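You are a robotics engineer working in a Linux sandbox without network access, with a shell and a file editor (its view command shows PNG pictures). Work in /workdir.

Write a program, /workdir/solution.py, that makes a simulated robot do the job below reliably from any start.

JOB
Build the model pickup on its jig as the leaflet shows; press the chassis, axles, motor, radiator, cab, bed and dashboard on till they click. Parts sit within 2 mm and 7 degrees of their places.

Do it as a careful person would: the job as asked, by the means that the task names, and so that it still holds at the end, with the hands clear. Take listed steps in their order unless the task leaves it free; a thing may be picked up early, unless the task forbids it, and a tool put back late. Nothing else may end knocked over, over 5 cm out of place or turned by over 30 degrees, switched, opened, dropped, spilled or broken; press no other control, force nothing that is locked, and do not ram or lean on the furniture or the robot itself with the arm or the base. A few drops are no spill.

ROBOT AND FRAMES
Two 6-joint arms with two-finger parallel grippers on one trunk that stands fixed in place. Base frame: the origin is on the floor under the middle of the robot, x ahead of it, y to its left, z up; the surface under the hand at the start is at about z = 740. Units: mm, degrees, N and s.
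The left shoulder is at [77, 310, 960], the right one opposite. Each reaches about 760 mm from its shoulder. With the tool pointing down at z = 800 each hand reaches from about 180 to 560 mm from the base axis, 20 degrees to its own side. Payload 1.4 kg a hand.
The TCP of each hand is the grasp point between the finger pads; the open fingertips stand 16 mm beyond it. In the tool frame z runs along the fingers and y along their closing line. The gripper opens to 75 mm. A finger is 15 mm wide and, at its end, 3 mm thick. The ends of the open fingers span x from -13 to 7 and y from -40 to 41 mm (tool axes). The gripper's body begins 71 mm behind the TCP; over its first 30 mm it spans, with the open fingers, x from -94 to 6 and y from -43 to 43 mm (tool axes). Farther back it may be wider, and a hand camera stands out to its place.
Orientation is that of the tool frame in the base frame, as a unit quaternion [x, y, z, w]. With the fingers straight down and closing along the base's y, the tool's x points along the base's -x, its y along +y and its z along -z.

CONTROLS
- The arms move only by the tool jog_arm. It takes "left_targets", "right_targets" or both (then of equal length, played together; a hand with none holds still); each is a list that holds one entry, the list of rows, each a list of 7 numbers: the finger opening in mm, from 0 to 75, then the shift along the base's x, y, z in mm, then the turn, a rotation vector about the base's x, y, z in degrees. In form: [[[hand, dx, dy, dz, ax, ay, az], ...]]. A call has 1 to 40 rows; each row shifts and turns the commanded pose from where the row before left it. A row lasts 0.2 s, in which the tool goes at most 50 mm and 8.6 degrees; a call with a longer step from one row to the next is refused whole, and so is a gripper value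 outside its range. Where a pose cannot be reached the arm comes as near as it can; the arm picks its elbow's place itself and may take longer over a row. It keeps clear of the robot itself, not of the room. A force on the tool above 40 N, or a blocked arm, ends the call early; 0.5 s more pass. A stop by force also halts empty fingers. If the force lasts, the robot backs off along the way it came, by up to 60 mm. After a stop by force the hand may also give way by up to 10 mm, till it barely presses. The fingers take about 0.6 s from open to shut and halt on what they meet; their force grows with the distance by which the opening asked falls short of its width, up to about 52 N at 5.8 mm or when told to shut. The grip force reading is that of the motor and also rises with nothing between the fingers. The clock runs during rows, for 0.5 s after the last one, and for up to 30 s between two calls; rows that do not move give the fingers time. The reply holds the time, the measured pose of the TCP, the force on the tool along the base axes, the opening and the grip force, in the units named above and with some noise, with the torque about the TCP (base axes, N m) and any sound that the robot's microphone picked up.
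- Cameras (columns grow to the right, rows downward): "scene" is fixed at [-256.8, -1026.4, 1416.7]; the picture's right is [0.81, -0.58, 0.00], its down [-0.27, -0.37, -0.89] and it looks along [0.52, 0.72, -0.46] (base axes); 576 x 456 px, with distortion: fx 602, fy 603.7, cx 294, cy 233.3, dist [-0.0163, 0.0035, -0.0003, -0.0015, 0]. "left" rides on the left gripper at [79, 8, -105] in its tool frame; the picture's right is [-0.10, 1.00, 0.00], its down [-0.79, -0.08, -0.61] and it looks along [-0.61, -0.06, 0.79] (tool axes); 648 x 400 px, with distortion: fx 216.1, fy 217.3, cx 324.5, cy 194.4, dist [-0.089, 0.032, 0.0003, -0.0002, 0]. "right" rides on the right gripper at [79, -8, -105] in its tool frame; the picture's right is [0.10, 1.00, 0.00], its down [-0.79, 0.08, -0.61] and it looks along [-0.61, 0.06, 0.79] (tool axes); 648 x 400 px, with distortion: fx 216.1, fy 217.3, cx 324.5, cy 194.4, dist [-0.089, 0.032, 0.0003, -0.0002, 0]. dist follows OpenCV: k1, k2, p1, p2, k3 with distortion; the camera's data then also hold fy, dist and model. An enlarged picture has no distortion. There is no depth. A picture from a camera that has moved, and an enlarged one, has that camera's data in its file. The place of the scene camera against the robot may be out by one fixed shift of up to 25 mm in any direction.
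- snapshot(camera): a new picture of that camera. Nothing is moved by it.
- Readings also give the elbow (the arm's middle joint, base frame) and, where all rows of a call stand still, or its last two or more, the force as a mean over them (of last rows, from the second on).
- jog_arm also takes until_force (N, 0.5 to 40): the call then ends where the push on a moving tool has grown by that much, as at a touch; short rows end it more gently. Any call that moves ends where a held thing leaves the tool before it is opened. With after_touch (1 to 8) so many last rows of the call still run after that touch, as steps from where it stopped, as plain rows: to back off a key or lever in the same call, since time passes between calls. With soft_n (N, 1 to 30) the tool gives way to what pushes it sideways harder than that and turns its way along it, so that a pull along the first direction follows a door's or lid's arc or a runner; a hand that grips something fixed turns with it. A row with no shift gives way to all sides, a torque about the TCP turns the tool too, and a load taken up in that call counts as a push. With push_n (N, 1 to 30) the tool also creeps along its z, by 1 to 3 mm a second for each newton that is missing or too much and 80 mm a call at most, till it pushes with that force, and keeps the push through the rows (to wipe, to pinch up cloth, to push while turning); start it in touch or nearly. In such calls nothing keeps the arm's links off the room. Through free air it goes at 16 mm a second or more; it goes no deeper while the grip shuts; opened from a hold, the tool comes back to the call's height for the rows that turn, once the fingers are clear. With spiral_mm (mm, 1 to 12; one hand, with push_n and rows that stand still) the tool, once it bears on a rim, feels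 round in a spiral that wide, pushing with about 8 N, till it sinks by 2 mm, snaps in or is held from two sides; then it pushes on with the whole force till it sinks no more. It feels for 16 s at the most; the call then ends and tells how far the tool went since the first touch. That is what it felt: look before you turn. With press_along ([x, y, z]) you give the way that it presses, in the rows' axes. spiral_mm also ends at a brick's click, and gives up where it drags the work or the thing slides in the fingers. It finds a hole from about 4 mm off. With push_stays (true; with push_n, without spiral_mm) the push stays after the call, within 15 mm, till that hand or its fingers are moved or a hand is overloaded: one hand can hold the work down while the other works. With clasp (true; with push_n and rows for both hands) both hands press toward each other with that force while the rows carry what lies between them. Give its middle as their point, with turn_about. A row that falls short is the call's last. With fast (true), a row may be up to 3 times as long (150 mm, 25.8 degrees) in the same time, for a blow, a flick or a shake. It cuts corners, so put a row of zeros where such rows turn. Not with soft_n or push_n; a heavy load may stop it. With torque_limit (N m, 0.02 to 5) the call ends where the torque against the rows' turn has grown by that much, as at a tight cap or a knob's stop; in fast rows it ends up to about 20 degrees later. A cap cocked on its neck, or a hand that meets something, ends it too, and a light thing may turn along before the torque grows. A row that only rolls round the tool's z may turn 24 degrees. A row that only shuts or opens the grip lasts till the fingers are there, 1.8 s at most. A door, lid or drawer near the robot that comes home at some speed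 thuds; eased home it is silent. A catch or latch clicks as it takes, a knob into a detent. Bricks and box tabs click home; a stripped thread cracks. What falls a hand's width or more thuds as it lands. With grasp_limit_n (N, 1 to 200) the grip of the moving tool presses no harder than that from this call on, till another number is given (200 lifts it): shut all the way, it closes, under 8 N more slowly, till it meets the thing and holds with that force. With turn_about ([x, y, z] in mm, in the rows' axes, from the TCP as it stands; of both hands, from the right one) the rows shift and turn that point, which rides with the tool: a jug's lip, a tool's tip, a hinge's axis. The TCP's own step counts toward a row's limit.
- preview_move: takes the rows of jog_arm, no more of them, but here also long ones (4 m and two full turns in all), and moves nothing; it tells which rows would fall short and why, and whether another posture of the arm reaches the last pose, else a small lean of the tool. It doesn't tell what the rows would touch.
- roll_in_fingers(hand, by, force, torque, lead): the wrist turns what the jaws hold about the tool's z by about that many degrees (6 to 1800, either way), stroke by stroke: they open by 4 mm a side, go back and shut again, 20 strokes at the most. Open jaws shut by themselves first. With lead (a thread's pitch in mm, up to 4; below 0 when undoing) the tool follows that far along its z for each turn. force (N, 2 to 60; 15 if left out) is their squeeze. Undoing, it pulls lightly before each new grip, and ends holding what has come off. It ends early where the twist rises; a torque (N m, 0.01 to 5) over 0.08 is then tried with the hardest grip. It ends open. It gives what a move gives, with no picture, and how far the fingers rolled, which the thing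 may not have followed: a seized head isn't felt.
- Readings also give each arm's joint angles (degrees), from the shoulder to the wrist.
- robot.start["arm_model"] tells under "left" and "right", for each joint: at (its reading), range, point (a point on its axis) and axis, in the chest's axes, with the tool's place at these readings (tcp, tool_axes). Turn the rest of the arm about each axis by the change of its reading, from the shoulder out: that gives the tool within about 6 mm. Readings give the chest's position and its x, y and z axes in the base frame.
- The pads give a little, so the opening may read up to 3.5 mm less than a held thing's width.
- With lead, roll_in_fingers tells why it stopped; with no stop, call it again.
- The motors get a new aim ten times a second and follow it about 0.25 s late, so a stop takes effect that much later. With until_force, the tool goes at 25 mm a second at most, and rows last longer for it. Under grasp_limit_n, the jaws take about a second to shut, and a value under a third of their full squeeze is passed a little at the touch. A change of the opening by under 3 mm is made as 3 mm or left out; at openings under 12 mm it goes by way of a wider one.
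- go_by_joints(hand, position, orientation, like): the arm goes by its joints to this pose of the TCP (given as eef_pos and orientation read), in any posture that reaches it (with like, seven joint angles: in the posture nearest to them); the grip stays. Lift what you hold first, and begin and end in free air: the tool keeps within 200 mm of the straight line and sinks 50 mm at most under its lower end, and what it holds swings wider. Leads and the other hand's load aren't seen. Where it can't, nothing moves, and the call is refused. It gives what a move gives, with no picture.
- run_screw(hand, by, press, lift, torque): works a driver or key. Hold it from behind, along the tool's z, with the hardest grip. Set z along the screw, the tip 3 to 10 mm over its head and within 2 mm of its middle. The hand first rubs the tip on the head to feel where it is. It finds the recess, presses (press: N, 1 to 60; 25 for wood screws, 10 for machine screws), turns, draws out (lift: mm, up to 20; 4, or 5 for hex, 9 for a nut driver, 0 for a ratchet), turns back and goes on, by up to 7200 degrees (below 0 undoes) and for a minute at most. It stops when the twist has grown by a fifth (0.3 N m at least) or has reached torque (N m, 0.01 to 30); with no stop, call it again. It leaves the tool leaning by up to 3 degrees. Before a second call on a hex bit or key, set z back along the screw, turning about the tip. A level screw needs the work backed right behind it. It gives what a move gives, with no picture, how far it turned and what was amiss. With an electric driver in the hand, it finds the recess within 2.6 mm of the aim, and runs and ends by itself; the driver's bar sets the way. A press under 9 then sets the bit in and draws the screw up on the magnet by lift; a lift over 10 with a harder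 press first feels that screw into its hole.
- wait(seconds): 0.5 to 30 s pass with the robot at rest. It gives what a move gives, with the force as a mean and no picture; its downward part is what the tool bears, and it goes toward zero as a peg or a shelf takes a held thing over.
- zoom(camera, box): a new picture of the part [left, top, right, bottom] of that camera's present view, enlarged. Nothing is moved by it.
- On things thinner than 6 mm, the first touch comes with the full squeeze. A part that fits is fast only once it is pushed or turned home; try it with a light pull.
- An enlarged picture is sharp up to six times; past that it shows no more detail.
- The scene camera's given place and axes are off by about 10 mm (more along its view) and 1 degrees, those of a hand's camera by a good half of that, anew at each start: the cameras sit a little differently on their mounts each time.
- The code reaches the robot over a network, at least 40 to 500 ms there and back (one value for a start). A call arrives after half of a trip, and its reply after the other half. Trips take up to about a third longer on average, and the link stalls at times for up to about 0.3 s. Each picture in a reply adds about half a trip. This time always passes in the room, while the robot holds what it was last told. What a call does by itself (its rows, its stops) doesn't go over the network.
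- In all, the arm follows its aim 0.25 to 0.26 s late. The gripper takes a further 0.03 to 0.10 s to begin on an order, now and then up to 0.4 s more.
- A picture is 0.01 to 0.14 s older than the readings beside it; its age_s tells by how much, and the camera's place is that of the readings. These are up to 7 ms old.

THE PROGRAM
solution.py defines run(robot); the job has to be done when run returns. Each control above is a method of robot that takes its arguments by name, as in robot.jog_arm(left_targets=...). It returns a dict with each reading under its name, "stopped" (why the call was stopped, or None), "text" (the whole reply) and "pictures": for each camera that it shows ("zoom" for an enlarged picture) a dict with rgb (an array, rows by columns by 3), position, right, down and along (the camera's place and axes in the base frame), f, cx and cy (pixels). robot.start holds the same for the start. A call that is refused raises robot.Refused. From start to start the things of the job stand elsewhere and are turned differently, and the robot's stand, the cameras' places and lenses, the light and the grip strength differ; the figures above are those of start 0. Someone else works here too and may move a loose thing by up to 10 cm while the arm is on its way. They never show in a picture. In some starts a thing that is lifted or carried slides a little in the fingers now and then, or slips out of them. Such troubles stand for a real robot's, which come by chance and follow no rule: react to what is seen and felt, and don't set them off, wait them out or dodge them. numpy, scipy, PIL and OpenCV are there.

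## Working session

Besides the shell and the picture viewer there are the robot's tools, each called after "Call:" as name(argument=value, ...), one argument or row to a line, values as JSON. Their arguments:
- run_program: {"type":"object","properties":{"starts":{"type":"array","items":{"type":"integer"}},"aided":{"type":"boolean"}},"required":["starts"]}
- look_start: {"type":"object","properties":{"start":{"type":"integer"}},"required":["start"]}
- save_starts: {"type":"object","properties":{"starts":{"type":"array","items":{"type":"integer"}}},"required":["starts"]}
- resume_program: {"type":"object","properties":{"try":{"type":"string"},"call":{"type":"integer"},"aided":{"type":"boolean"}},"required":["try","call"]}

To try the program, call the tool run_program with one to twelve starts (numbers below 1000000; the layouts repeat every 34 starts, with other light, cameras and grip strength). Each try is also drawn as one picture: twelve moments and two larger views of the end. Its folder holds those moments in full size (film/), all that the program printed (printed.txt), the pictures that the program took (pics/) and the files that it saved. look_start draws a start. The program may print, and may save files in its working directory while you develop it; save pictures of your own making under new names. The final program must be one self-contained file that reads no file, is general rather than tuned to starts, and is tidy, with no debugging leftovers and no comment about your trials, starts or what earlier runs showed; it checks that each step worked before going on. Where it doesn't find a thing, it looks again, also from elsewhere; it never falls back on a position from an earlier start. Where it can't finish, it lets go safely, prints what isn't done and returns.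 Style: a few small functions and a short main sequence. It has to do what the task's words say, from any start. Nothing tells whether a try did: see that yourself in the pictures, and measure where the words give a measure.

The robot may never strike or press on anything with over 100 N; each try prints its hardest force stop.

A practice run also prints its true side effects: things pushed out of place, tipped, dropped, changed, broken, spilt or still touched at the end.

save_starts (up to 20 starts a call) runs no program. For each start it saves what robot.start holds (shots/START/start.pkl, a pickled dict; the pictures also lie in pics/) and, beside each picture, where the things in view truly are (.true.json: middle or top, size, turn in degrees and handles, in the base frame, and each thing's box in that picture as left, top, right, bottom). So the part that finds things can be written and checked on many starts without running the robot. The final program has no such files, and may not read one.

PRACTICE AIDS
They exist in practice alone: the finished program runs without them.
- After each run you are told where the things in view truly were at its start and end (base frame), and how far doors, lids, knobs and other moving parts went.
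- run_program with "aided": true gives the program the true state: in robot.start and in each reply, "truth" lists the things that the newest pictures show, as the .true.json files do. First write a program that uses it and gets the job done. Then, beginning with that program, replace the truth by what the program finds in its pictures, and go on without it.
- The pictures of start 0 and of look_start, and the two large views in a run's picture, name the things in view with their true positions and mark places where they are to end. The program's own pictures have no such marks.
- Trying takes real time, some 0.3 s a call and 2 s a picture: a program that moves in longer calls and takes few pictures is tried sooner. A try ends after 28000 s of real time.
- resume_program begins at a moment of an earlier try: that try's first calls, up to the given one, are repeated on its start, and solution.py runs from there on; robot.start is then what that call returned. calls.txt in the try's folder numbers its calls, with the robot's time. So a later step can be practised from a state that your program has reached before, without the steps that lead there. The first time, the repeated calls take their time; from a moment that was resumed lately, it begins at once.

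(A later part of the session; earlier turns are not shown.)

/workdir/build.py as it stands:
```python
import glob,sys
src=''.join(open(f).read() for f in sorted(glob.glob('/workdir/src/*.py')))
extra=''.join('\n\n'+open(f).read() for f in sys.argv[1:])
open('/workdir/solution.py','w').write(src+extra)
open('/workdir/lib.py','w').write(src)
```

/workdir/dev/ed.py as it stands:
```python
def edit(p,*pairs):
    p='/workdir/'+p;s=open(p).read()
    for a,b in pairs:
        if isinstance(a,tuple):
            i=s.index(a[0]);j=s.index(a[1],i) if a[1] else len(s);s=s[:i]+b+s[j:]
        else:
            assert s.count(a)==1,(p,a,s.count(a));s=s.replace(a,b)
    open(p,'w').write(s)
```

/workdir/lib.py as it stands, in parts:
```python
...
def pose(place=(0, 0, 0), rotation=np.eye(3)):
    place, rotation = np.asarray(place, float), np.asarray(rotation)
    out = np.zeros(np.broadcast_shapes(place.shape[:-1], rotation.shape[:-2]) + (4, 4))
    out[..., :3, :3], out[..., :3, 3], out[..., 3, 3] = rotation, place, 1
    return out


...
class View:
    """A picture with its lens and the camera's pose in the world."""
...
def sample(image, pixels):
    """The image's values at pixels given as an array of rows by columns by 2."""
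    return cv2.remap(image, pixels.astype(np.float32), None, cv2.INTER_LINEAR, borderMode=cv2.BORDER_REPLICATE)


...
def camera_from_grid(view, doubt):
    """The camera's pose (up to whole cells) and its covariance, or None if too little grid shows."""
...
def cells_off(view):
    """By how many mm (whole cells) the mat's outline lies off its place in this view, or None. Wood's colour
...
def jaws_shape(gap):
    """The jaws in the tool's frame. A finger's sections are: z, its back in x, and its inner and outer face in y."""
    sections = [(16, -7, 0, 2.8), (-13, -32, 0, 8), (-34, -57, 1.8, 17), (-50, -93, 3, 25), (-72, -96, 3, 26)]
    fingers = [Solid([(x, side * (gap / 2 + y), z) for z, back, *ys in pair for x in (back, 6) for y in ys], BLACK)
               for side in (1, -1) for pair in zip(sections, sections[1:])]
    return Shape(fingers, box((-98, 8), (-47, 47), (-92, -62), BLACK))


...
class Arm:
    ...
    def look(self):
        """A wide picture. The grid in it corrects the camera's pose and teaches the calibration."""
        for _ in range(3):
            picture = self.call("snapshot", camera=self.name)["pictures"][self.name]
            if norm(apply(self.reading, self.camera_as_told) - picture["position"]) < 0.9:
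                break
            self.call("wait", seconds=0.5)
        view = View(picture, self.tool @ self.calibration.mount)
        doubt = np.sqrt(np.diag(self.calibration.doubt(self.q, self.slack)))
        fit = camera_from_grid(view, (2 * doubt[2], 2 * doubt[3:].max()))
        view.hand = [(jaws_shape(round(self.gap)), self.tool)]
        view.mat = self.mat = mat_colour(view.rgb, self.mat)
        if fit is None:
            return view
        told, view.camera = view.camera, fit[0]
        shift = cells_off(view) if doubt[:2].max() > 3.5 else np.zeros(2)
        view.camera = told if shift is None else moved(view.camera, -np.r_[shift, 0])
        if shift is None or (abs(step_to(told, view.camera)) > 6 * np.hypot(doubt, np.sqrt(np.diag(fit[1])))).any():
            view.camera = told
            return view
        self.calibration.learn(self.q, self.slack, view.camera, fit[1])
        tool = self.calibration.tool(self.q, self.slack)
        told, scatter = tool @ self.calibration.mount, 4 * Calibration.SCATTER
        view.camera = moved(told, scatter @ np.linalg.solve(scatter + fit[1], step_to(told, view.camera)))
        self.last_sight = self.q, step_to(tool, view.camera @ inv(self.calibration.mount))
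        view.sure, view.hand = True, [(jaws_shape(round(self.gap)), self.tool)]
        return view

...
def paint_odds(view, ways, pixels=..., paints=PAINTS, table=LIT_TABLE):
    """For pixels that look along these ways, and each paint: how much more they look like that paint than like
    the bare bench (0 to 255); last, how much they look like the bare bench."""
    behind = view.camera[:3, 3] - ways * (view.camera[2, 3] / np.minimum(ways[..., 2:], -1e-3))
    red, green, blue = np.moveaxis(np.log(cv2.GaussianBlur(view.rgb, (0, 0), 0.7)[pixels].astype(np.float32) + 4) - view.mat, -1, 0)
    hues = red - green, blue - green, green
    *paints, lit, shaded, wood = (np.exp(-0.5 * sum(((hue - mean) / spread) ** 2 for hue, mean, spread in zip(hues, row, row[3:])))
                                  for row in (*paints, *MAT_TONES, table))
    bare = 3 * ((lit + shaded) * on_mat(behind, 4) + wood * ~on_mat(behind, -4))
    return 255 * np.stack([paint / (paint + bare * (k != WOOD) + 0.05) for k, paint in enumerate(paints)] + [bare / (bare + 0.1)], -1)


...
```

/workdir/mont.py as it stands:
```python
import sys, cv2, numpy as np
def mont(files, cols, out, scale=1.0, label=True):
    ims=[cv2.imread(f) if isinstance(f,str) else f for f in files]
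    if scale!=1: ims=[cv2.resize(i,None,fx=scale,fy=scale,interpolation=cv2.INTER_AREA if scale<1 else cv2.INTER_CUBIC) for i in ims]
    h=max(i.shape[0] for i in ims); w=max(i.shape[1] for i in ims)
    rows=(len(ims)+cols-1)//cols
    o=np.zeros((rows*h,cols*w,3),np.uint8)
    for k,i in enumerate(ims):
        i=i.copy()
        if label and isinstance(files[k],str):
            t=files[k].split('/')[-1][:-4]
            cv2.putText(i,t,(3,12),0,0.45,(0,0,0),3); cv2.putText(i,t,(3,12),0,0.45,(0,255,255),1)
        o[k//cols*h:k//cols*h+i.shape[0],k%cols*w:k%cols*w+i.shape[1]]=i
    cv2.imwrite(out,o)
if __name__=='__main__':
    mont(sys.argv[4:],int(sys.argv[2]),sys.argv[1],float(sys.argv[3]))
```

```bash
cd /workdir && export OMP_NUM_THREADS=1 OPENBLAS_NUM_THREADS=1 && grep -n "is_purple\|mat_colour\|\.mat\b\|\.rgb" src/*.py | cut -c1-190; cat > dev/cast.py <<'E'
import glob,re,cv2,numpy as np
np.set_printoptions(precision=2,suppress=True,linewidth=200)
F={}
for f in glob.glob('/workdir/runs/*/pics/000_*.png')+glob.glob('/workdir/shots/*/pics/000_*.png'):
    if 'scene' in f or 'true' in f: continue
    if 'runs' in f and not open(f.split('pics')[0]+'calls.txt').readline().startswith('1 '): continue
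    s=int(re.search(r'(?:start|shots/)(\d+)',f).group(1));F.setdefault((s,f[-8:-4].strip('_')),f)
def load(f): return cv2.imread(f)[...,::-1]
if __name__=='__main__':
    R=[]
    for k,f in sorted(F.items()):
        L=np.log(cv2.GaussianBlur(load(f).astype(np.float32),(0,0),1.5)+4);r,g,b=np.moveaxis(L,-1,0)
        m=((r+b)/2-g>.12)&(abs(r-b)<.8)&(b-g>.05)&(g>np.log(25))
        w=(abs((r+b)/2-g+.05)<.08)&(r-b>.0)&(g>np.log(130))
        R.append((k,m.sum(),np.median((r-g)[m]),np.median((b-g)[m]),np.exp(np.median(g[m]))))
    A=np.array([r[1:] for r in R]);print(len(R));print(np.percentile(A,[0,1,5,25,50,75,95,99,100],axis=0))
    print(np.corrcoef(A[:,1],A[:,2])[0,1])
    d=A[:,1]-A[:,2];print(np.percentile(d,[0,1,5,25,50,75,95,99,100]),np.percentile((A[:,1]+A[:,2])/2,[0,1,5,25,50,75,95,99,100]))
    for i in list(np.argsort(d)[:6])+list(np.argsort(-d)[:14]): print(R[i][0],A[i])
    print('dark');[print(R[i][0],A[i]) for i in np.argsort(A[:,3])[:6]]
    print('bright');[print(R[i][0],A[i]) for i in np.argsort(-A[:,3])[:6]]
E
python dev/cast.py
```

```text
src/02_views.py:12:        self.rgb, self.camera = picture["rgb"], camera
src/02_views.py:16:        self.size = np.array(self.rgb.shape[1::-1])
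src/02_views.py:17:        self.sure, self.hand, self.mat = False, [], None
src/02_views.py:25:        view = View({"rgb": cv2.undistort(self.rgb, self.lens, self.dist), "f": self.focal[0], "fy": self.focal[1],
src/02_views.py:27:        view.mat, view.shown = self.mat, np.ones(self.rgb.shape[:2], np.uint8)
src/02_views.py:62:def is_purple(rgb):
src/02_views.py:67:def mat_colour(rgb, otherwise):
src/02_views.py:69:    purple = rgb[is_purple(rgb)]
src/02_views.py:80:    on_mat = cv2.erode(is_purple(rgb).astype(np.uint8), np.ones((5, 5), np.uint8)) > 0
src/02_views.py:133:    pixels, along = grid_points(view.rgb)
src/02_views.py:165:    red, green, blue = np.moveaxis(sample(view.rgb, pixels).astype(float), -1, 0)
src/02_views.py:166:    purple = sample(is_purple(view.rgb).astype(np.float32), pixels) > 0.5
src/05_arm.py:93:        self.q, self.slack, self.clicks, self.mat = None, np.zeros(6), 0, np.log([90, 80, 120], dtype=np.float32)
src/05_arm.py:266:        view.mat = self.mat = mat_colour(view.rgb, self.mat)
src/05_arm.py:291:        close.sure, close.hand, close.mat = view.sure, view.hand, view.mat
src/06_fitting.py:11:    return np.log(cv2.GaussianBlur(view.rgb.astype(np.float32), (0, 0), 0.8) + 25)
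src/09_finding.py:21:    red, green, blue = np.moveaxis(np.log(cv2.GaussianBlur(view.rgb, (0, 0), 0.7)[pixels].astype(np.float32) + 4) - view.mat, -1, 0)Traceback (most recent call last):
  File "/workdir/dev/cast.py", line 6, in <module>
    if 'runs' in f and not open(f.split('pics')[0]+'calls.txt').readline().startswith('1 '): continue
                           ~~~~^^^^^^^^^^^^^^^^^^^^^^^^^^^^^^^^
FileNotFoundError: [Errno 2] No such file or directory: '/workdir/runs/047_start48/calls.txt'
```

```bash
cd /workdir && export OMP_NUM_THREADS=1 OPENBLAS_NUM_THREADS=1 && sed -i "/calls.txt/d; s#^for f in glob.glob('/workdir/runs/\*/pics/000_\*.png')+#for f in sorted(glob.glob('/workdir/runs/*/pics/000_*.png'))+#" dev/cast.py && python dev/cast.py
```

```text
226
[[16010.      -0.02     0.24    65.53]
 [17102.25     0.02     0.27    70.96]
 [19611.25     0.05     0.32    78.88]
 [27998.5      0.09     0.36    87.09]
 [43886.       0.12     0.39    96.31]
 [58812.75     0.15     0.41   107.06]
 [69398.5      0.19     0.45   121.83]
 [75322.       0.24     0.49   131.07]
 [79048.       0.32     0.51   138.84]]
-0.6716254984887187
[-0.53 -0.46 -0.39 -0.31 -0.27 -0.21 -0.14 -0.07  0.04] [0.2  0.22 0.23 0.24 0.25 0.26 0.28 0.3  0.3 ]
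(342, 'left') [40617.      -0.02     0.51    79.77]
(40, 'ight') [47265.       0.02     0.49    82.19]
(70, 'left') [18707.       0.01     0.46   111.26]
(429, 'left') [50683.       0.04     0.49    93.46]
(354, 'ight') [62528.       0.02     0.46   106.62]
(12, 'ight') [54092.       0.02     0.45    81.12]
(20, 'ight') [32273.       0.32     0.28    83.88]
(380, 'ight') [41169.       0.29     0.27    75.96]
(362, 'ight') [57222.       0.23     0.3     80.02]
(398, 'ight') [54626.       0.18     0.26    95.67]
(343, 'ight') [27880.       0.16     0.24   119.12]
(340, 'left') [57939.       0.24     0.34    83.52]
(19, 'ight') [56194.       0.17     0.29    97.64]
(463, 'left') [48092.       0.2      0.33    98.75]
(340, 'ight') [43635.       0.2      0.33    83.89]
(20, 'left') [37728.       0.22     0.36    90.  ]
(343, 'left') [20798.       0.17     0.31   105.26]
(432, 'ight') [74363.       0.19     0.33   100.59]
(5, 'ight') [42748.       0.16     0.3    103.79]
(18, 'ight') [46587.       0.15     0.29   110.54]
dark
(396, 'ight') [55803.       0.16     0.39    65.53]
(44, 'ight') [56100.       0.16     0.39    68.58]
(357, 'left') [68507.       0.1      0.45    70.17]
(44, 'left') [52832.       0.19     0.39    73.3 ]
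(350, 'ight') [51971.       0.12     0.37    73.37]
(349, 'left') [47935.       0.19     0.36    73.69]
bright
(1, 'left') [21418.       0.08     0.4    138.84]
(431, 'left') [17367.       0.1      0.36   134.05]
(23, 'left') [17459.       0.12     0.39   131.82]
(462, 'left') [17078.       0.09     0.38   128.84]
(361, 'ight') [74479.       0.15     0.35   128.77]
(463, 'ight') [40429.       0.18     0.33   127.97]
```

```bash
cd /workdir && export OMP_NUM_THREADS=1 OPENBLAS_NUM_THREADS=1 && cp lib.py /tmp/lib_old.py && python - <<'E'
import sys; sys.path.insert(0,'dev')
from ed import edit
edit('src/02_views.py',
('''def is_purple(rgb):
    red, green, blue = np.moveaxis(cv2.GaussianBlur(rgb.astype(np.float32), (0, 0), 1.0) + 4, -1, 0)
    return (blue > 1.2 * green) & (red > 0.93 * green) & (blue > 1.03 * red)


def mat_colour(rgb, otherwise):
    """The logarithm of the mat's colour in a picture, if enough of it shows."""
    purple = rgb[is_purple(rgb)]
    return np.median(np.log(purple.astype(np.float32) + 4), 0) if len(purple) > 5000 else otherwise


def grid_points(rgb):
    """Points on the thin bright lines of the mat, strongest first, and the lines' directions."""
    grey = np.log(cv2.GaussianBlur(rgb.astype(np.float32) @''','''def hues(rgb, mat):
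    """The logarithms of red / green, blue / green and green, each less that of the mat's colour."""
    red, green, blue = np.moveaxis(np.log(rgb.astype(np.float32) + 4) - mat, -1, 0)
    return red - green, blue - green, green


def mat_colour(rgb, otherwise):
    """The logarithm of the mat's colour in a picture of any colour cast, if enough of it shows."""
    red, blue, _ = hues(cv2.GaussianBlur(rgb, (0, 0), 1.0), 0)
    purple = rgb[(red + blue > 0.2) & (abs(red - blue) < 0.8) & (blue > 0.12)]
    return np.median(np.log(purple.astype(np.float32) + 4), 0) if len(purple) > 5000 else otherwise


def is_purple(view):
    red, blue, _ = hues(cv2.GaussianBlur(view.rgb, (0, 0), 1.0), view.mat)
    return (blue > -0.21) & (red > -0.19) & (blue - red > -0.24)


def grid_points(view):
    """Points on the thin bright lines of the mat, strongest first, and the lines' directions."""
    grey = np.log(cv2.GaussianBlur(view.rgb.astype(np.float32) @'''),
("cv2.erode(is_purple(rgb).astype","cv2.erode(is_purple(view).astype"),
("grid_points(view.rgb)","grid_points(view)"),
('''    red, green, blue = np.moveaxis(sample(view.rgb, pixels).astype(float), -1, 0)
    purple = sample(is_purple(view.rgb).astype(np.float32), pixels) > 0.5
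    wood = (red > 1.15 * blue) & (green > 1.05 * blue) & (red > 60)
''','''    red, blue, green = hues(sample(view.rgb, pixels), view.mat)
    purple = sample(is_purple(view).astype(np.float32), pixels) > 0.5
    wood = (red - blue > 0.4) & (blue < -0.44) & (green > -0.55)
'''))
edit('src/05_arm.py',
('''        doubt = np.sqrt(np.diag(self.calibration.doubt(self.q, self.slack)))
        fit = camera_from_grid(view, (2 * doubt[2], 2 * doubt[3:].max()))
        view.hand = [(jaws_shape(round(self.gap)), self.tool)]
        view.mat = self.mat = mat_colour(view.rgb, self.mat)
''','''        view.hand = [(jaws_shape(round(self.gap)), self.tool)]
        view.mat = self.mat = mat_colour(view.rgb, self.mat)
        doubt = np.sqrt(np.diag(self.calibration.doubt(self.q, self.slack)))
        fit = camera_from_grid(view, (2 * doubt[2], 2 * doubt[3:].max()))
'''))
edit('src/09_finding.py',
('''    red, green, blue = np.moveaxis(np.log(cv2.GaussianBlur(view.rgb, (0, 0), 0.7)[pixels].astype(np.float32) + 4) - view.mat, -1, 0)
    hues = red - green, blue - green, green
''','''    seen = hues(cv2.GaussianBlur(view.rgb, (0, 0), 0.7)[pixels], view.mat)
'''),("in zip(hues, row, row[3:])","in zip(seen, row, row[3:])"))
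E
python build.py && cat > dev/casttest.py <<'E'
"""grid fit and cells_off on all start pictures, new against old code"""
import sys,json;sys.path[:0]=['/workdir','/workdir/dev','/tmp']
import lib,lib_old,numpy as np,cast
np.set_printoptions(precision=2,suppress=True,linewidth=200)
res=[];D=[]
for k,f in sorted(cast.F.items()):
    j=json.load(open(f[:-4]+'.json'));j['rgb']=np.ascontiguousarray(cast.load(f))
    cam=lib.pose(np.array(j['position'])-(260,0,746),np.array([j['right'],j['down'],j['along']]).T);o=[]
    for L in(lib_old,lib):
        v=L.View(j,cam.copy());v.mat=L.mat_colour(v.rgb,np.log([90,80,120],dtype=np.float32));fit=L.camera_from_grid(v,(20,7));c=None
        if fit: v.camera=fit[0];c=L.cells_off(v)
        o.append((fit is not None,None if c is None else tuple(np.round(v.camera[:2,3]-c-cam[:2,3]).astype(int).tolist()),v.mat))
    D.append(o[1][2]-o[0][2])
    if o[0][0]!=o[1][0] or (o[0][1] is None)!=(o[1][1] is None) or (o[0][1] and abs(np.subtract(o[0][1],o[1][1])).max()>6): print(k,o[0][:2],o[1][:2])
    res.append([o[0][0],o[1][0],o[0][1] is not None,o[1][1] is not None])
print(np.sum(res,0),len(res));print(np.percentile(D,[0,2,50,98,100],axis=0))
E
python dev/casttest.py
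```

```text
(12, 'ight') (True, None) (True, (16, 41))
(20, 'ight') (False, None) (True, (-81, 37))
(77, 'ight') (True, None) (True, (74, 89))
(380, 'ight') (True, None) (True, (10, -60))
[225 226 202 206] 226
[[-0.04 -0.11 -0.18]
 [-0.02 -0.03 -0.03]
 [ 0.   -0.01 -0.01]
 [ 0.    0.    0.  ]
 [ 0.25  0.02  0.  ]]
```

```bash
cd /workdir && cat src/11_planning.py
```

```text
# ---------------------------------------------------------------- planning grips

STAND_OFF, LIFT, REGRIP_COST = 35, 31, 12


def pad_area(shape, tool, width):
    """The smaller of the two areas in which the pads bear on a shape."""
    x, y, z = apply(inv(tool), shape.skin[:, :3]).T
    under = (z < 16) & (z > -13) & (x < 6) & (x > -7 + 0.86 * (z - 16))
    return min(shape.skin[under & (abs(side * y - width / 2) < 0.8), 6].sum() for side in (1, -1))


@lru_cache(None)
def grips_of(kind):
    """All ways to hold a kind of part: the tool's poses in its frame, the widths and the costs."""
    found = []
    for axis, width, cost, *places in kind.grips:
        frame, hand = pose(rotation=Rotation.align_vectors([axis], [Y])[0].as_matrix()), hand_shape(round(width + 2))
        for place, angle, flip in itertools.product(places, range(0, 360, 10), TWO_WAYS):
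            for depth in (17.5, 15, 12.5, 8, 3):
                tool = pose(place) @ frame @ spin(1, angle) @ flip @ pose((1, 0, -depth))
                if room_in(hand, tool, kind.shape.cloud, 1) < 0.3:
                    break
                area = pad_area(kind.shape, tool, width)
                found += [(tool, width, cost + 100 / area)] if area >= 20 else []
    return tuple(map(np.array, zip(*found)))


def lean_of(tools):
    return np.degrees(np.arccos(-tools[..., 2, 2].clip(-1, 1)))


def lean_cost(tools):
    return (lean_of(tools) / 35) ** 2 + (lean_of(tools) / 42) ** 6


@lru_cache(None)
def releases_of(kind):
    """The steady rests of a kind of part; for each of them and each grip, the tool's pose in which to let it go,
    and the cost. A hand that would lean far lets it go tipped or just above the mat, so that it falls into its rest."""
    rests, steadiness = map(np.array, zip(*[rest for k, rest in enumerate(kind.rests) if k == 0 or rest[1] > 13]))
    grips, steadiness = grips_of(kind)[0], steadiness[:, None].clip(10)
    tools, tilt = rests[:, None] @ grips, np.linspace(0, np.minimum(0.65 * steadiness, 28), 4)
    tools = pose(rotation=turn(tilt[..., None] * unit(np.cross(Z, tools[..., :3, 2])))) @ tools
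    part, hand = (apply(frames, shape.outline)[..., 2].min(-1) for frames, shape in ((tools @ inv(grips), kind.shape), (tools, hand_shape(40))))
    fall = np.maximum(part - hand + 1.5, 0)
    costs = np.where(fall < 7, (60 * fall + 4 * tilt) / steadiness + 20 * tools[..., 2, 1] ** 2, np.inf)
    best = (costs + lean_cost(tools)).argmin(0), *np.indices(costs.shape[1:])
    return rests, moved(tools, (fall - part)[..., None] * Z)[best], costs[best]


def poses_around(tools, way):
    """The tool's poses at a part, drawn back empty, and lifted with it."""
    return tools, tools @ pose(-STAND_OFF * Z), moved(tools, LIFT * way)


def stand_between(points, eye, spot):
    """Whether any of the points block the line of sight to a spot, well before it."""
    along = (points - eye) @ unit(spot - eye)
    return ((((points - eye) ** 2).sum(1) - along ** 2 < 9) & (along > 0) & (along < norm(spot - eye) - 25)).any()


class Stage:
    """For some poses of a part and all its grips: the tool's poses, and what they cost each arm."""

    def __init__(self, bench, kind, points, tools, costs=0, way=Z, care=1):
        self.arms, self.shape, self.points, self.tools, self.way, self.care = bench.arms, kind.shape, points, tools, way, care
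        self.grips, self.widths, _ = grips_of(kind)
        self.wheels = np.vstack([points[:0], *(apply(wheel.pose, WHEEL.shape.cloud) for wheel in bench.truck if wheel.kind is WHEEL)])
        self.costs, self.openings = np.full((len(tools), len(self.arms), len(self.grips)), np.inf), {}
        costs = costs + care * lean_cost(tools)
        where, which = np.nonzero((lean_of(tools) < 72) & np.isfinite(costs))
        clear = room_below(hand_shape(40).outline, tools[where, which]) > 1.2
        where, which = where[clear], which[clear]
        for k, arm in enumerate(self.arms):
            margin = np.min([arm.margin(near) for near in poses_around(tools[where, which], way)], 0)
            self.costs[where, k, which] = np.where(margin > 2, costs[where, which] + 5 * np.exp(-margin.clip(0) / 5), np.inf)

    def check(self, where, arm, which):
        """Adds the cost of a lack of room or sight, and finds the opening that leaves most; tells whether that was news.
        Room counts more beside the wheels, since a touch shifts them along their axles."""
        if (where, arm, which) in self.openings:
            return False
        tool, width, part = self.tools[where, which], self.widths[which], inv(self.grips[which])
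        at, back, lifted = poses_around(tool, self.way)
        points = self.points[((self.points - apply(tool, (0, 0, -60))) ** 2).sum(1) < 170 ** 2]

        def room_on(hand, frame):
            """The hand's room between the part and a pose beside it. The distance from the trunk is less sure."""
            frames = np.array([at, (at + frame) / 2, frame])
            return min(*(room_in(hand, frame, points, 6) for frame in frames), room_at_trunk(self.arms[arm], frames, hand).min() / 3)

        room = min(room_on(hand_shape(round(width)), lifted), room_in(self.shape, lifted @ part, points, 6))
        blind = stand_between(points, apply(lifted, self.arms[arm].calibration.mount[:3, 3]), apply(lifted @ part, self.shape.middle))
        opened, points = (-np.inf, 0), np.r_[points, apply(tool @ part, self.shape.cloud)]
        for opening in sorted({min(OPEN, round(width + 2 * slack)) for slack in (7, 4, 2.5, 1.5)}, reverse=True):
            if room > 0.5 and opened[0] < min(room, (opening - width) / 2):
                opened = max(opened, (min(room, room_on(hand_shape(opening), back)), opening))
        room = min(opened[0], room_below(hand_shape(max(opened[1], round(width))).outline, tool) + 1.5)
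        at_wheels = room_in(hand_shape(max(opened[1], round(width))), tool, self.wheels, 8)
        self.costs[where, arm, which] += 8 * np.exp(-room / 1.5) + 16 * np.exp(-at_wheels / 2) + 4 * self.care * blind if room > 0.5 else np.inf
        self.openings[where, arm, which] = opened[1]
        return True

    def check_all(self):
        for entry in np.argwhere(np.isfinite(self.costs)):
            self.check(*entry)


@dataclass
class Move:
    """A part is taken in one pose and left in another; the openings are those of the fingers there."""
    part: Thing
    arm: Arm
    grip: np.ndarray
    width: float
    source: np.ndarray
    target: np.ndarray
    openings: tuple
    way: np.ndarray
    last: bool


def cheapest_route(grip_costs, start, goal, leave=None, take=None):
    """The cost of the cheapest route, and its stops as (stage, pose, arm, grip)."""
    arrival = goal.costs.min(0) + grip_costs
    values, stations = [arrival], []
    for _ in range(3 if leave else 0):
        stations.append((take.costs + values[-1]).min((1, 2)) + REGRIP_COST)
        values.append(np.minimum(arrival, (leave.costs + stations[-1][:, None, None]).min(0) + grip_costs))
    totals = start.costs + values.pop()
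    where, *how = np.unravel_index(totals.argmin(), totals.shape)
    route = [(start, where, *how)]
    while stations:
        onward, after = leave.costs[:, how[0], how[1]] + stations.pop(), values.pop()
        if onward.min() >= goal.costs[:, how[0], how[1]].min():
            break
        where = onward.argmin()
        route.append((leave, where, *how))
        how = np.unravel_index((take.costs[where] + after).argmin(), after.shape)
        route.append((take, where, *how))
    return totals.min(), route + [(goal, goal.costs[:, how[0], how[1]].argmin(), *how)]


def checked_route(grip_costs, *stages):
    while True:
        cost, route = cheapest_route(grip_costs, *stages)
        if cost == np.inf or not any([stage.check(*entry) for stage, *entry in route]):
            return cost, route


def free_spots(bench, part, count=7):
    """Roomy spots on the mat within easy reach, away from the truck and from where a move has failed."""
    spots = np.array([(x, y, 0.0) for x in range(30, 331, 15) for y in range(-330, 331, 15)])
    room = np.minimum(cKDTree(bench.points(part)[:, :2]).query(spots[:, :2])[0], room_from(bench.model, spots) - 12) - part.kind.shape.radius
    ahead = apply(inv(bench.arms[0].calibration.base), spots)[:, 0]
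    worth = np.minimum(room, 60) - 0.1 * abs(ahead - 370) - 100 * (room < 12)
    for move in bench.failed_moves:
        worth -= 100 * (not move.last) * (norm(spots - move.target[:3, 3], axis=1) < 60)
    found = []
    while len(found) < 3 or len(found) < count and worth.max() > -70:
        found.append(spots[worth.argmax()])
        worth[norm(spots - found[-1], axis=1) < 100] = -np.inf
    return np.array(found)


def on_the_mat(bench, part, points):
    """The stages in which a part is left at free spots of the mat, and taken up there again."""
    kind, places = part.kind, spin(2, np.arange(0, 360, 30), free_spots(bench, part)[:, None]).reshape(-1, 1, 1, 4, 4)
    rests, tools, costs = releases_of(kind)
    leave, take = ((places @ some).reshape(-1, *tools.shape[1:]) for some in (tools, rests[:, None] @ grips_of(kind)[0]))
    others = np.vstack([points, *(apply(thing.pose, thing.kind.shape.cloud) for thing in bench.model)])
    taken = cKDTree(others[:, :2]).query(apply((places[:, 0] @ rests).reshape(-1, 4, 4), kind.shape.cloud[::9])[..., :2], distance_upper_bound=8)[0]
    costs = np.where(np.isfinite(taken).any(1)[:, None], np.inf, np.tile(costs, (len(places), 1)))
    return Stage(bench, kind, points, leave, costs), Stage(bench, kind, points, take)


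def grip_costs_now(bench, kind):
    """What each grip costs each arm; those like one that failed cost more."""
    grips, _, costs = grips_of(kind)
    costs = np.tile(costs, (len(bench.arms), 1))
    for move in bench.failed_moves:
        if move.part.kind is kind:
            apart = np.min([norm(step_to(alike @ move.grip, grips), axis=1) for alike in kind.turns], 0) / 25
            costs += np.outer([6 if arm is move.arm else 2 for arm in bench.arms], np.exp(-apart ** 2))
    return costs


def way_up(bench, part):
    """The way in which a loose part is lifted: straight up, unless it hangs on an axle or lies under something."""
    shape, points, base = part.kind.shape, bench.points(part), bench.arms[0].calibration.base

    def room(way):
        frames = moved(part.pose, np.r_[[LIFT / 2 * way], LIFT * way + np.outer((0, 15, 30, 50), Z)])
        return min(*(room_in(shape, frame, points, 5) for frame in frames), *room_at_shelf(shape, inv(base) @ frames[1:])) + 4 * way[2]

    ways = [slot.way for slot in bench.slots if slot.kind is part.kind and norm(part.pose[:3, 3] - slot.place[:3, 3]) < 18]
    return ways[0] if ways else max([Z, *(spin(2, range(0, 360, 30))[:, None] @ spin(1, (40, 72)))[..., :3, 2].reshape(-1, 3)], key=room)


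def first_move(bench, part, route, last):
    (start, first, arm, which), (stage, second, _, _) = route[:2]
    grip = start.grips[which]
    return Move(part, bench.arms[arm], grip, start.widths[which], start.tools[first, which] @ inv(grip), stage.tools[second, which] @ inv(grip),
                (start.openings[first, arm, which], stage.openings[second, arm, which]), start.way, last)


def plan(bench, part, slot, without=()):
    """The first move on the cheapest route of a part to a slot, by way of the mat if need be; or None."""
    kind, points = part.kind, bench.points(part, *without)
    grips, grip_costs = kind.turns[:, None] @ grips_of(kind)[0], grip_costs_now(bench, kind)
    start = Stage(bench, kind, points, part.pose @ grips, way=way_up(bench, part))
    goal = Stage(bench, kind, points, slot.place @ grips, way=slot.way, care=2 + slot.clicks)
    cost, route = checked_route(grip_costs, start, goal)
    if cost > REGRIP_COST + 5:
        start.check_all(), goal.check_all()
        cost, route = checked_route(grip_costs, start, goal, *on_the_mat(bench, part, points))
    return first_move(bench, part, route, len(route) == 2) if cost < np.inf else None


def plan_aside(bench, part):
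    """A move of a part to a free spot of the mat, or None."""
    kind, points = part.kind, bench.points(part)
    start = Stage(bench, kind, points, part.pose @ kind.turns[:, None] @ grips_of(kind)[0], way=way_up(bench, part))
    start.check_all()
    cost, route = checked_route(grip_costs_now(bench, kind), start, on_the_mat(bench, part, points)[0])
    return first_move(bench, part, route, False) if cost < np.inf else None


def plan_push_in(bench, slot):
    """A move that takes hold of the wheel in a slot, by the outer part of its tread, and leaves it there."""
    wheel, outward = slot.part, 4 * slot.way
    stage = Stage(bench, WHEEL, bench.points(wheel), moved(wheel.pose, outward) @ ROUND[:, None] @ grips_of(WHEEL)[0], way=slot.way)
    cost, route = checked_route(grip_costs_now(bench, WHEEL), stage, stage)
    if cost == np.inf:
        raise Mishap("the fingers find no way to take it")
    move = first_move(bench, wheel, route, True)
    source = moved(move.source, -outward)
    return replace(move, source=source, grip=inv(source) @ move.source @ move.grip)


def plan_put_back(bench, move):
    """The tool's pose in which to leave a part after a move has failed: held as it was found, at a roomy spot on the mat."""
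    arm, hand, points = move.arm, hand_shape(move.openings[0]), bench.points(move.part)
    lying = moved(move.source, -np.r_[move.source[:2, 3], apply(move.source, move.part.kind.shape.outline)[:, 2].min()])
    spots = np.r_[free_spots(bench, move.part), [move.source[:3, 3] * (1, 1, 0)]]
    frames = (spin(2, np.arange(0, 360, 30), spots[:, None]) @ lying).reshape(-1, 4, 4)

    def room(frame):
        tools = np.array(poses_around(frame @ move.grip, Z))
        return min(room_in(move.part.kind.shape, frame, points, 15), *room_at_trunk(arm, tools, hand), *arm.margin(tools),
                   *(room_in(hand, tool, points, 15) for tool in tools[:2]))

    return max(frames, key=room) @ move.grip


def plan_press(bench, slot):
    """An arm, and the pose in which its shut fingertips touch the part in a slot."""
    yaw, lean = np.array(list(itertools.product(range(-165, 181, 15), range(-30, 41, 10)))).T
    tools, hand, points = tool_down((0, 0, 0), yaw, lean), hand_shape(0), bench.points()
    tips = apply(tools, hand.corners[hand.corners[:, 2] > 15])
    reach = ((tips - tips.mean(1, keepdims=True)) @ slot.way).min(1, keepdims=True)
    tools = moved(tools, apply(slot.place, slot.spot) - tips.mean(1) - reach * slot.way)
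    margins = np.array([np.minimum(arm.margin(tools), arm.margin(moved(tools, 25 * slot.way))) for arm in bench.arms])
    costs = np.where(margins > 2, 5 * np.exp(-margins.clip(0) / 5) + (lean / 20) ** 2, np.inf)
    for k in np.flatnonzero(np.isfinite(costs).any(0)):
        room = min(room_in(hand, moved(tools[k], height * slot.way), points, 5) for height in (5, 15, 25))
        costs[:, k] += 8 * np.exp(-room / 1.5) if room > 1 else np.inf
    if costs.min() == np.inf:
        raise Mishap("no finger gets at it")
    arm, k = np.unravel_index(costs.argmin(), costs.shape)
    return bench.arms[arm], tools[k]


def strokes_for(bench, part, points):
    """The strokes by which a part can slide on the mat, those first that take it farthest from the trunk and from other things."""
    shape, strokes = part.kind.shape, 50 * spin(2, range(0, 360, 20))[:, :3, 0]
    rooms = np.array([[room_in(shape, frame, points, 30) for frame in moved(part.pose, np.outer(range(6), stroke) / 4)] for stroke in strokes])
    ahead, now = (apply(inv(bench.arms[0].calibration.base), part.middle + way)[..., 0].clip(0, 270) for way in (strokes, 0))
    free = (rooms.min(1) > min(rooms[0, 0], 3) - 0.5) & (ahead >= now) & on_mat(part.middle + strokes, -15)
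    free &= room_below(shape.outline, moved(part.pose, strokes)) > -2
    return strokes[free][np.argsort(-(ahead + rooms[:, -1] / 2)[free])]


def plan_nudge(bench, part):
    """An arm, the pose of its shut fingertips behind a part, and the stroke that pushes the part into the open."""
    hand, points, cloud = hand_shape(0), bench.points(part), apply(part.pose, part.kind.shape.cloud)
    tools = tool_down((0, 0, 0), *np.array(list(itertools.product(range(-165, 181, 15), range(0, 41, 10), (-40, -20, 0, 20, 40)))).T)
    tools = moved(tools, part.middle * (1, 1, 0) - apply(tools, [(0, 0, 16)])[:, 0])
    tools = moved(tools, np.outer(3 + part.heights[0] - apply(tools, hand.outline)[..., 2].min(1), Z))
    fingers = apply(tools, hand.edges[::2, :3])
    for stroke in strokes_for(bench, part, points):
        way = unit(stroke)
        in_line = abs((cloud - part.middle) @ np.cross(Z, way)) < 15
        front = np.where(fingers[..., 2] < part.heights[1] + 2, fingers @ way, -np.inf).max(1)
        behind = moved(tools, np.outer((cloud[in_line] @ way).min() - 4 - front, way))
        stops = np.array([behind @ pose(-STAND_OFF * Z), behind @ pose(-STAND_OFF / 2 * Z), behind, moved(behind, stroke / 2), moved(behind, stroke)])
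        margins = np.array([np.minimum(arm.margin(stops).min(0), room_at_trunk(arm, behind, hand)) for arm in bench.arms])
        costs = np.where(margins > 2, 8 * np.exp(-margins.clip(0) / 5) + lean_cost(behind), np.inf)
        for k, which in np.argwhere(costs < np.inf)[np.argsort(costs[costs < np.inf])]:
            if bench.room_on_way(bench.arms[k], bench.arms[k].joints(stops[:, which]), points, [(hand, pose())]) > 2 \
                    and min(room_in(hand, stop, cloud, 3) for stop in stops[:3, which]) > 2:
                return bench.arms[k], behind[which], stroke
    raise Mishap("the fingers find no way to take it")
```

```bash
cd /workdir && sed -n 1,122p src/07_kinds.py; ls runs/052_start23/o | grep "^07[1-9]\|^08[0-2]" | grep jpg | tr '\n' ' '; python mont.py /tmp/m.png 4 0.6 $(ls runs/052_start23/o/07[1356]*.jpg runs/052_start23/o/082*.jpg | head -16)
```

```text
# ---------------------------------------------------------------- kinds of things and how they can lie

ONE_WAY, TWO_WAYS = spin(2, [0]), spin(2, [0, 180])
ROUND = (spin(1, np.arange(0, 360, 15)) @ TWO_WAYS[:, None]).reshape(-1, 4, 4)


@dataclass(eq=False)
class Kind:
    """A kind of thing. The turns leave it as it is; a grip is (closing axis, width, cost, places between the pads)."""
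    name: str
    shape: Shape
    count: int = 1
    turns: np.ndarray = field(default_factory=lambda: ONE_WAY)
    grips: tuple = ()

    @cached_property
    def weight_middle(self):
        return np.average(self.shape.middles, 0, [solid.hull.volume for solid in self.shape.solids])

    @cached_property
    def rests(self):
        """Its poses at rest on a flat top, upright first, each with the tilt at which it topples."""
        hull, middle, found = ConvexHull(self.shape.corners), self.weight_middle, []
        for down in np.r_[[-Z], np.unique(hull.equations[:, :3].round(3), axis=0)]:
            rest = pose(rotation=Rotation.align_vectors([-Z], [down])[0].as_matrix())
            corners = apply(rest, self.shape.outline)
            rest[:3, 3] = -np.r_[apply(rest, middle)[:2], corners[:, 2].min()]
            corners = apply(rest, self.shape.outline)
            foot = cv2.convexHull(corners[corners[:, 2] < 0.25, :2].astype(np.float32))
            found.append((rest, np.degrees(np.arctan2(cv2.pointPolygonTest(foot, (0, 0), True), apply(rest, middle)[2]))))
        rests = found[:1]
        for rest, steadiness in sorted(found[1:], key=lambda item: -item[1]) if self.grips else ():
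            if steadiness > 7 and all(((other @ self.turns)[:, 2, :3] @ rest[2, :3]).max() < 0.95 for other, _ in rests):
                rests.append((rest, steadiness))
        return rests


JIG = Kind("jig", jig_shape())
RACK = Kind("rack", rack_shape(), turns=TWO_WAYS)
LEAFLET = Kind("leaflet", leaflet_shape())
CHASSIS = Kind("chassis", chassis_shape(), grips=((Y, 43.6, 0, (0, 0, 6)), (Y, 43.6, 2, (-20, 0, 6), (20, 0, 6)),
                                                  (Y, 7.6, 4, (-13, 18, 5), (-13, -18, 5)), (X, 11.7, 4, (7.85, 0, 5))))
AXLE = Kind("axle", axle_shape(), 2, TWO_WAYS, ((X, 11.8, 0, (0, 0, 6)), (X, 11.8, 1, (0, -10, 6), (0, 10, 6)), (Z, 9.8, 1, (0, 0, 4.9))))
WHEEL = Kind("wheel", wheel_shape(), 4, ROUND, ((X, 46, 0, (0, 0, 0)),))
MOTOR = Kind("motor", motor_shape(), grips=((X, 41.6, 0, (0, 0, 20)), (Y, 43, 5, (0, 0, 17))))
RADIATOR = Kind("radiator", radiator_shape(), grips=((X, 9.1, 0, (0, 0, 30)), (Y, 35.6, 1, (0, 0, 9), (0, 0, 13), (3, 0, 8)),
                                                     (Z, 40.8, 4, (0, 0, 20.4))))
CAB = Kind("cab", cab_shape(), grips=((Y, 60, 0, (0, 0, 18)), (X, 65.8, 2, (0, 0, 20)), (X, 2.7, 3, (-31.5, 0, 21)),
                                      (X, 18.1, 3, (23.9, 0, 21))))
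SEAT = Kind("seat", seat_shape(), 2, grips=((turn((0, -5.5, 0)) @ X, 6.8, 0, (-10, 0, 28.5)), (X, 23.8, 3, (0, 0, 7)),
                                            (Y, 22, 1, (-10, 0, 28.5), (-9, 0, 18), (0, 0, 7)), (Z, 12.5, 3, (4, 0, 6.2))))
DASHBOARD = Kind("dashboard", dashboard_shape(), grips=((Y, 57.2, 0, (0, 0, 6)), (X, 17.6, 0.5, (0, -3, 6), (0, -9, 6))))
WINDSHIELD = Kind("windshield", windshield_shape(), 1, TWO_WAYS, ((X, 11.6, 0, (0, 0, 5.3)), (Y, 53.2, 1, (0, 0, 5.3)),
                                                                  (Y, 52.6, 4, (0, 0, 14))))
BED = Kind("bed", bed_shape(), grips=((Y, 56, 0, (0, 0, 20)), (Y, 56, 1, (15, 0, 20)), (X, 59.8, 1, (0, 0, 18)),
                                      (X, 2.9, 3, (-28.4, 0, 22))))
TANK = Kind("tank", tank_shape(), 1, TWO_WAYS, ((Y, 38, 0, (0, 0, 17.5)), (X, 20.6, 1, (0, 0, 17.5))))
ROLL_BAR = Kind("roll bar", roll_bar_shape(), 1, TWO_WAYS, ((Y, 45.4, 0, (0, 0, 27), (0, 0, 17)), (X, 5.4, 2, (0, -15, 37), (0, 15, 37)),
                                                            (X, 13, 2, (0, 0, 5.5))))
BUMPER = Kind("bumper", bumper_shape(), 2, grips=((X, 11.6, 0, (0, 0, 6)), (Y, 66, 1, (0, 0, 6), (4, 0, 6)), (Z, 11.4, 1, (0, 0, 5.7)),
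                                                  (X, 14.7, 6, (1.55, -20, 6), (1.55, 20, 6))))
PARTS = [CHASSIS, AXLE, WHEEL, MOTOR, RADIATOR, CAB, SEAT, DASHBOARD, WINDSHIELD, BED, TANK, ROLL_BAR, BUMPER]


@dataclass(eq=False)
class Slot:
    """A part's place on the jig. It slides in along an axis by the depth; at the spot a finger can press it home."""
    jig: object
    kind: Kind
    on_jig: np.ndarray
    spot: tuple
    clicks: bool = False
    axis: np.ndarray = field(default_factory=lambda: Z)
    depth: float = 6
    part: object = None
    clicked: bool = False
    seen_proud: bool = False
    presses: int = 0

    @property
    def place(self):
        return self.jig.pose @ self.on_jig

    @property
    def way(self):
        """The direction in which its part comes off."""
        return self.jig.pose[:3, :3] @ self.axis

    @property
    def from_above(self):
        return self.axis[2] > 0.5

    def around(self, angles):
        """Directions across its way."""
        return Rotation.align_vectors([self.way], [Z])[0].apply(spin(2, angles)[..., :3, 0])

    @property
    def forces(self):
        """The steps by which the push on its part rises. Sideways the jig stands only a light one."""
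        return (7, 10, 15, 20, 25, 30, 34) if self.clicks else (5, 10) if self.from_above else (2.5, 2.5, 4)


def leaflet_steps(jig):
    """The slots on the jig, in the leaflet's order."""
    chassis = pose((0, 0, 32.1))
    cab, bed = chassis @ pose((-13, 0, 10)), chassis @ pose((-79, 0, 10))
    return [Slot(jig, *step) for step in (
        (CHASSIS, chassis, (-10, 18, 10), True),
        *((AXLE, chassis @ pose((x, 0, 10)), (0, 0, 9.8), True) for x in (98, -88)),
        *((WHEEL, chassis @ pose((x, 42 * side, 15.3)), (0, 8.2 * side, 0), False, side * Y, 16) for x in (98, -88) for side in (1, -1)),
        (MOTOR, chassis @ pose((47, 0, 10)), (0, 0, 38), True),
        (RADIATOR, chassis @ pose((81, 0, 10)), (0, 0, 40.8), True),
        (CAB, cab, (0, 0, 9.2), True),
        *((SEAT, cab @ pose((-15, y, 9.1)), (3, 0, 12.5)) for y in (13.5, -13.5)),
        (DASHBOARD, cab @ pose((24, 0, 28)), (0, 0, 10), True),
        (WINDSHIELD, cab @ pose((24, 0, 38)), (0, 0, 31.1)),
        (BED, bed, (3, 0, 16.2), True),
        (TANK, bed @ pose((-11, 0, 16.3)), (0, 0, 30.1)),
        (ROLL_BAR, bed @ pose((18, 0, 16.3)), (0, 0, 45.9)),
        *((BUMPER, chassis @ spin(2, yaw) @ pose((117, 0, 10)), (0, 0, 11.4)) for yaw in (0, 180)))]
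071_inspect_radiator_0.jpg 071_inspect_radiator_1.jpg 071_inspect_radiator_2.jpg 071_inspect_radiator_3.jpg 073_inspect_radiator_0.jpg 073_inspect_radiator_1.jpg 074_inspect_radiator_0.jpg 074_inspect_radiator_1.jpg 075_inspect_radiator_0.jpg 075_inspect_radiator_1.jpg 076_inspect_radiator_0.jpg 076_inspect_radiator_1.jpg 078_inspect_radiator_0.jpg 078_inspect_radiator_1.jpg 080_inspect_radiator_0.jpg 080_inspect_radiator_1.jpg 081_inspect_radiator_0.jpg 081_inspect_radiator_1.jpg 082_inspect_radiator_0.jpg 082_inspect_radiator_1.jpg 082_inspect_radiator_2.jpg 082_inspect_radiator_3.jpg 
```

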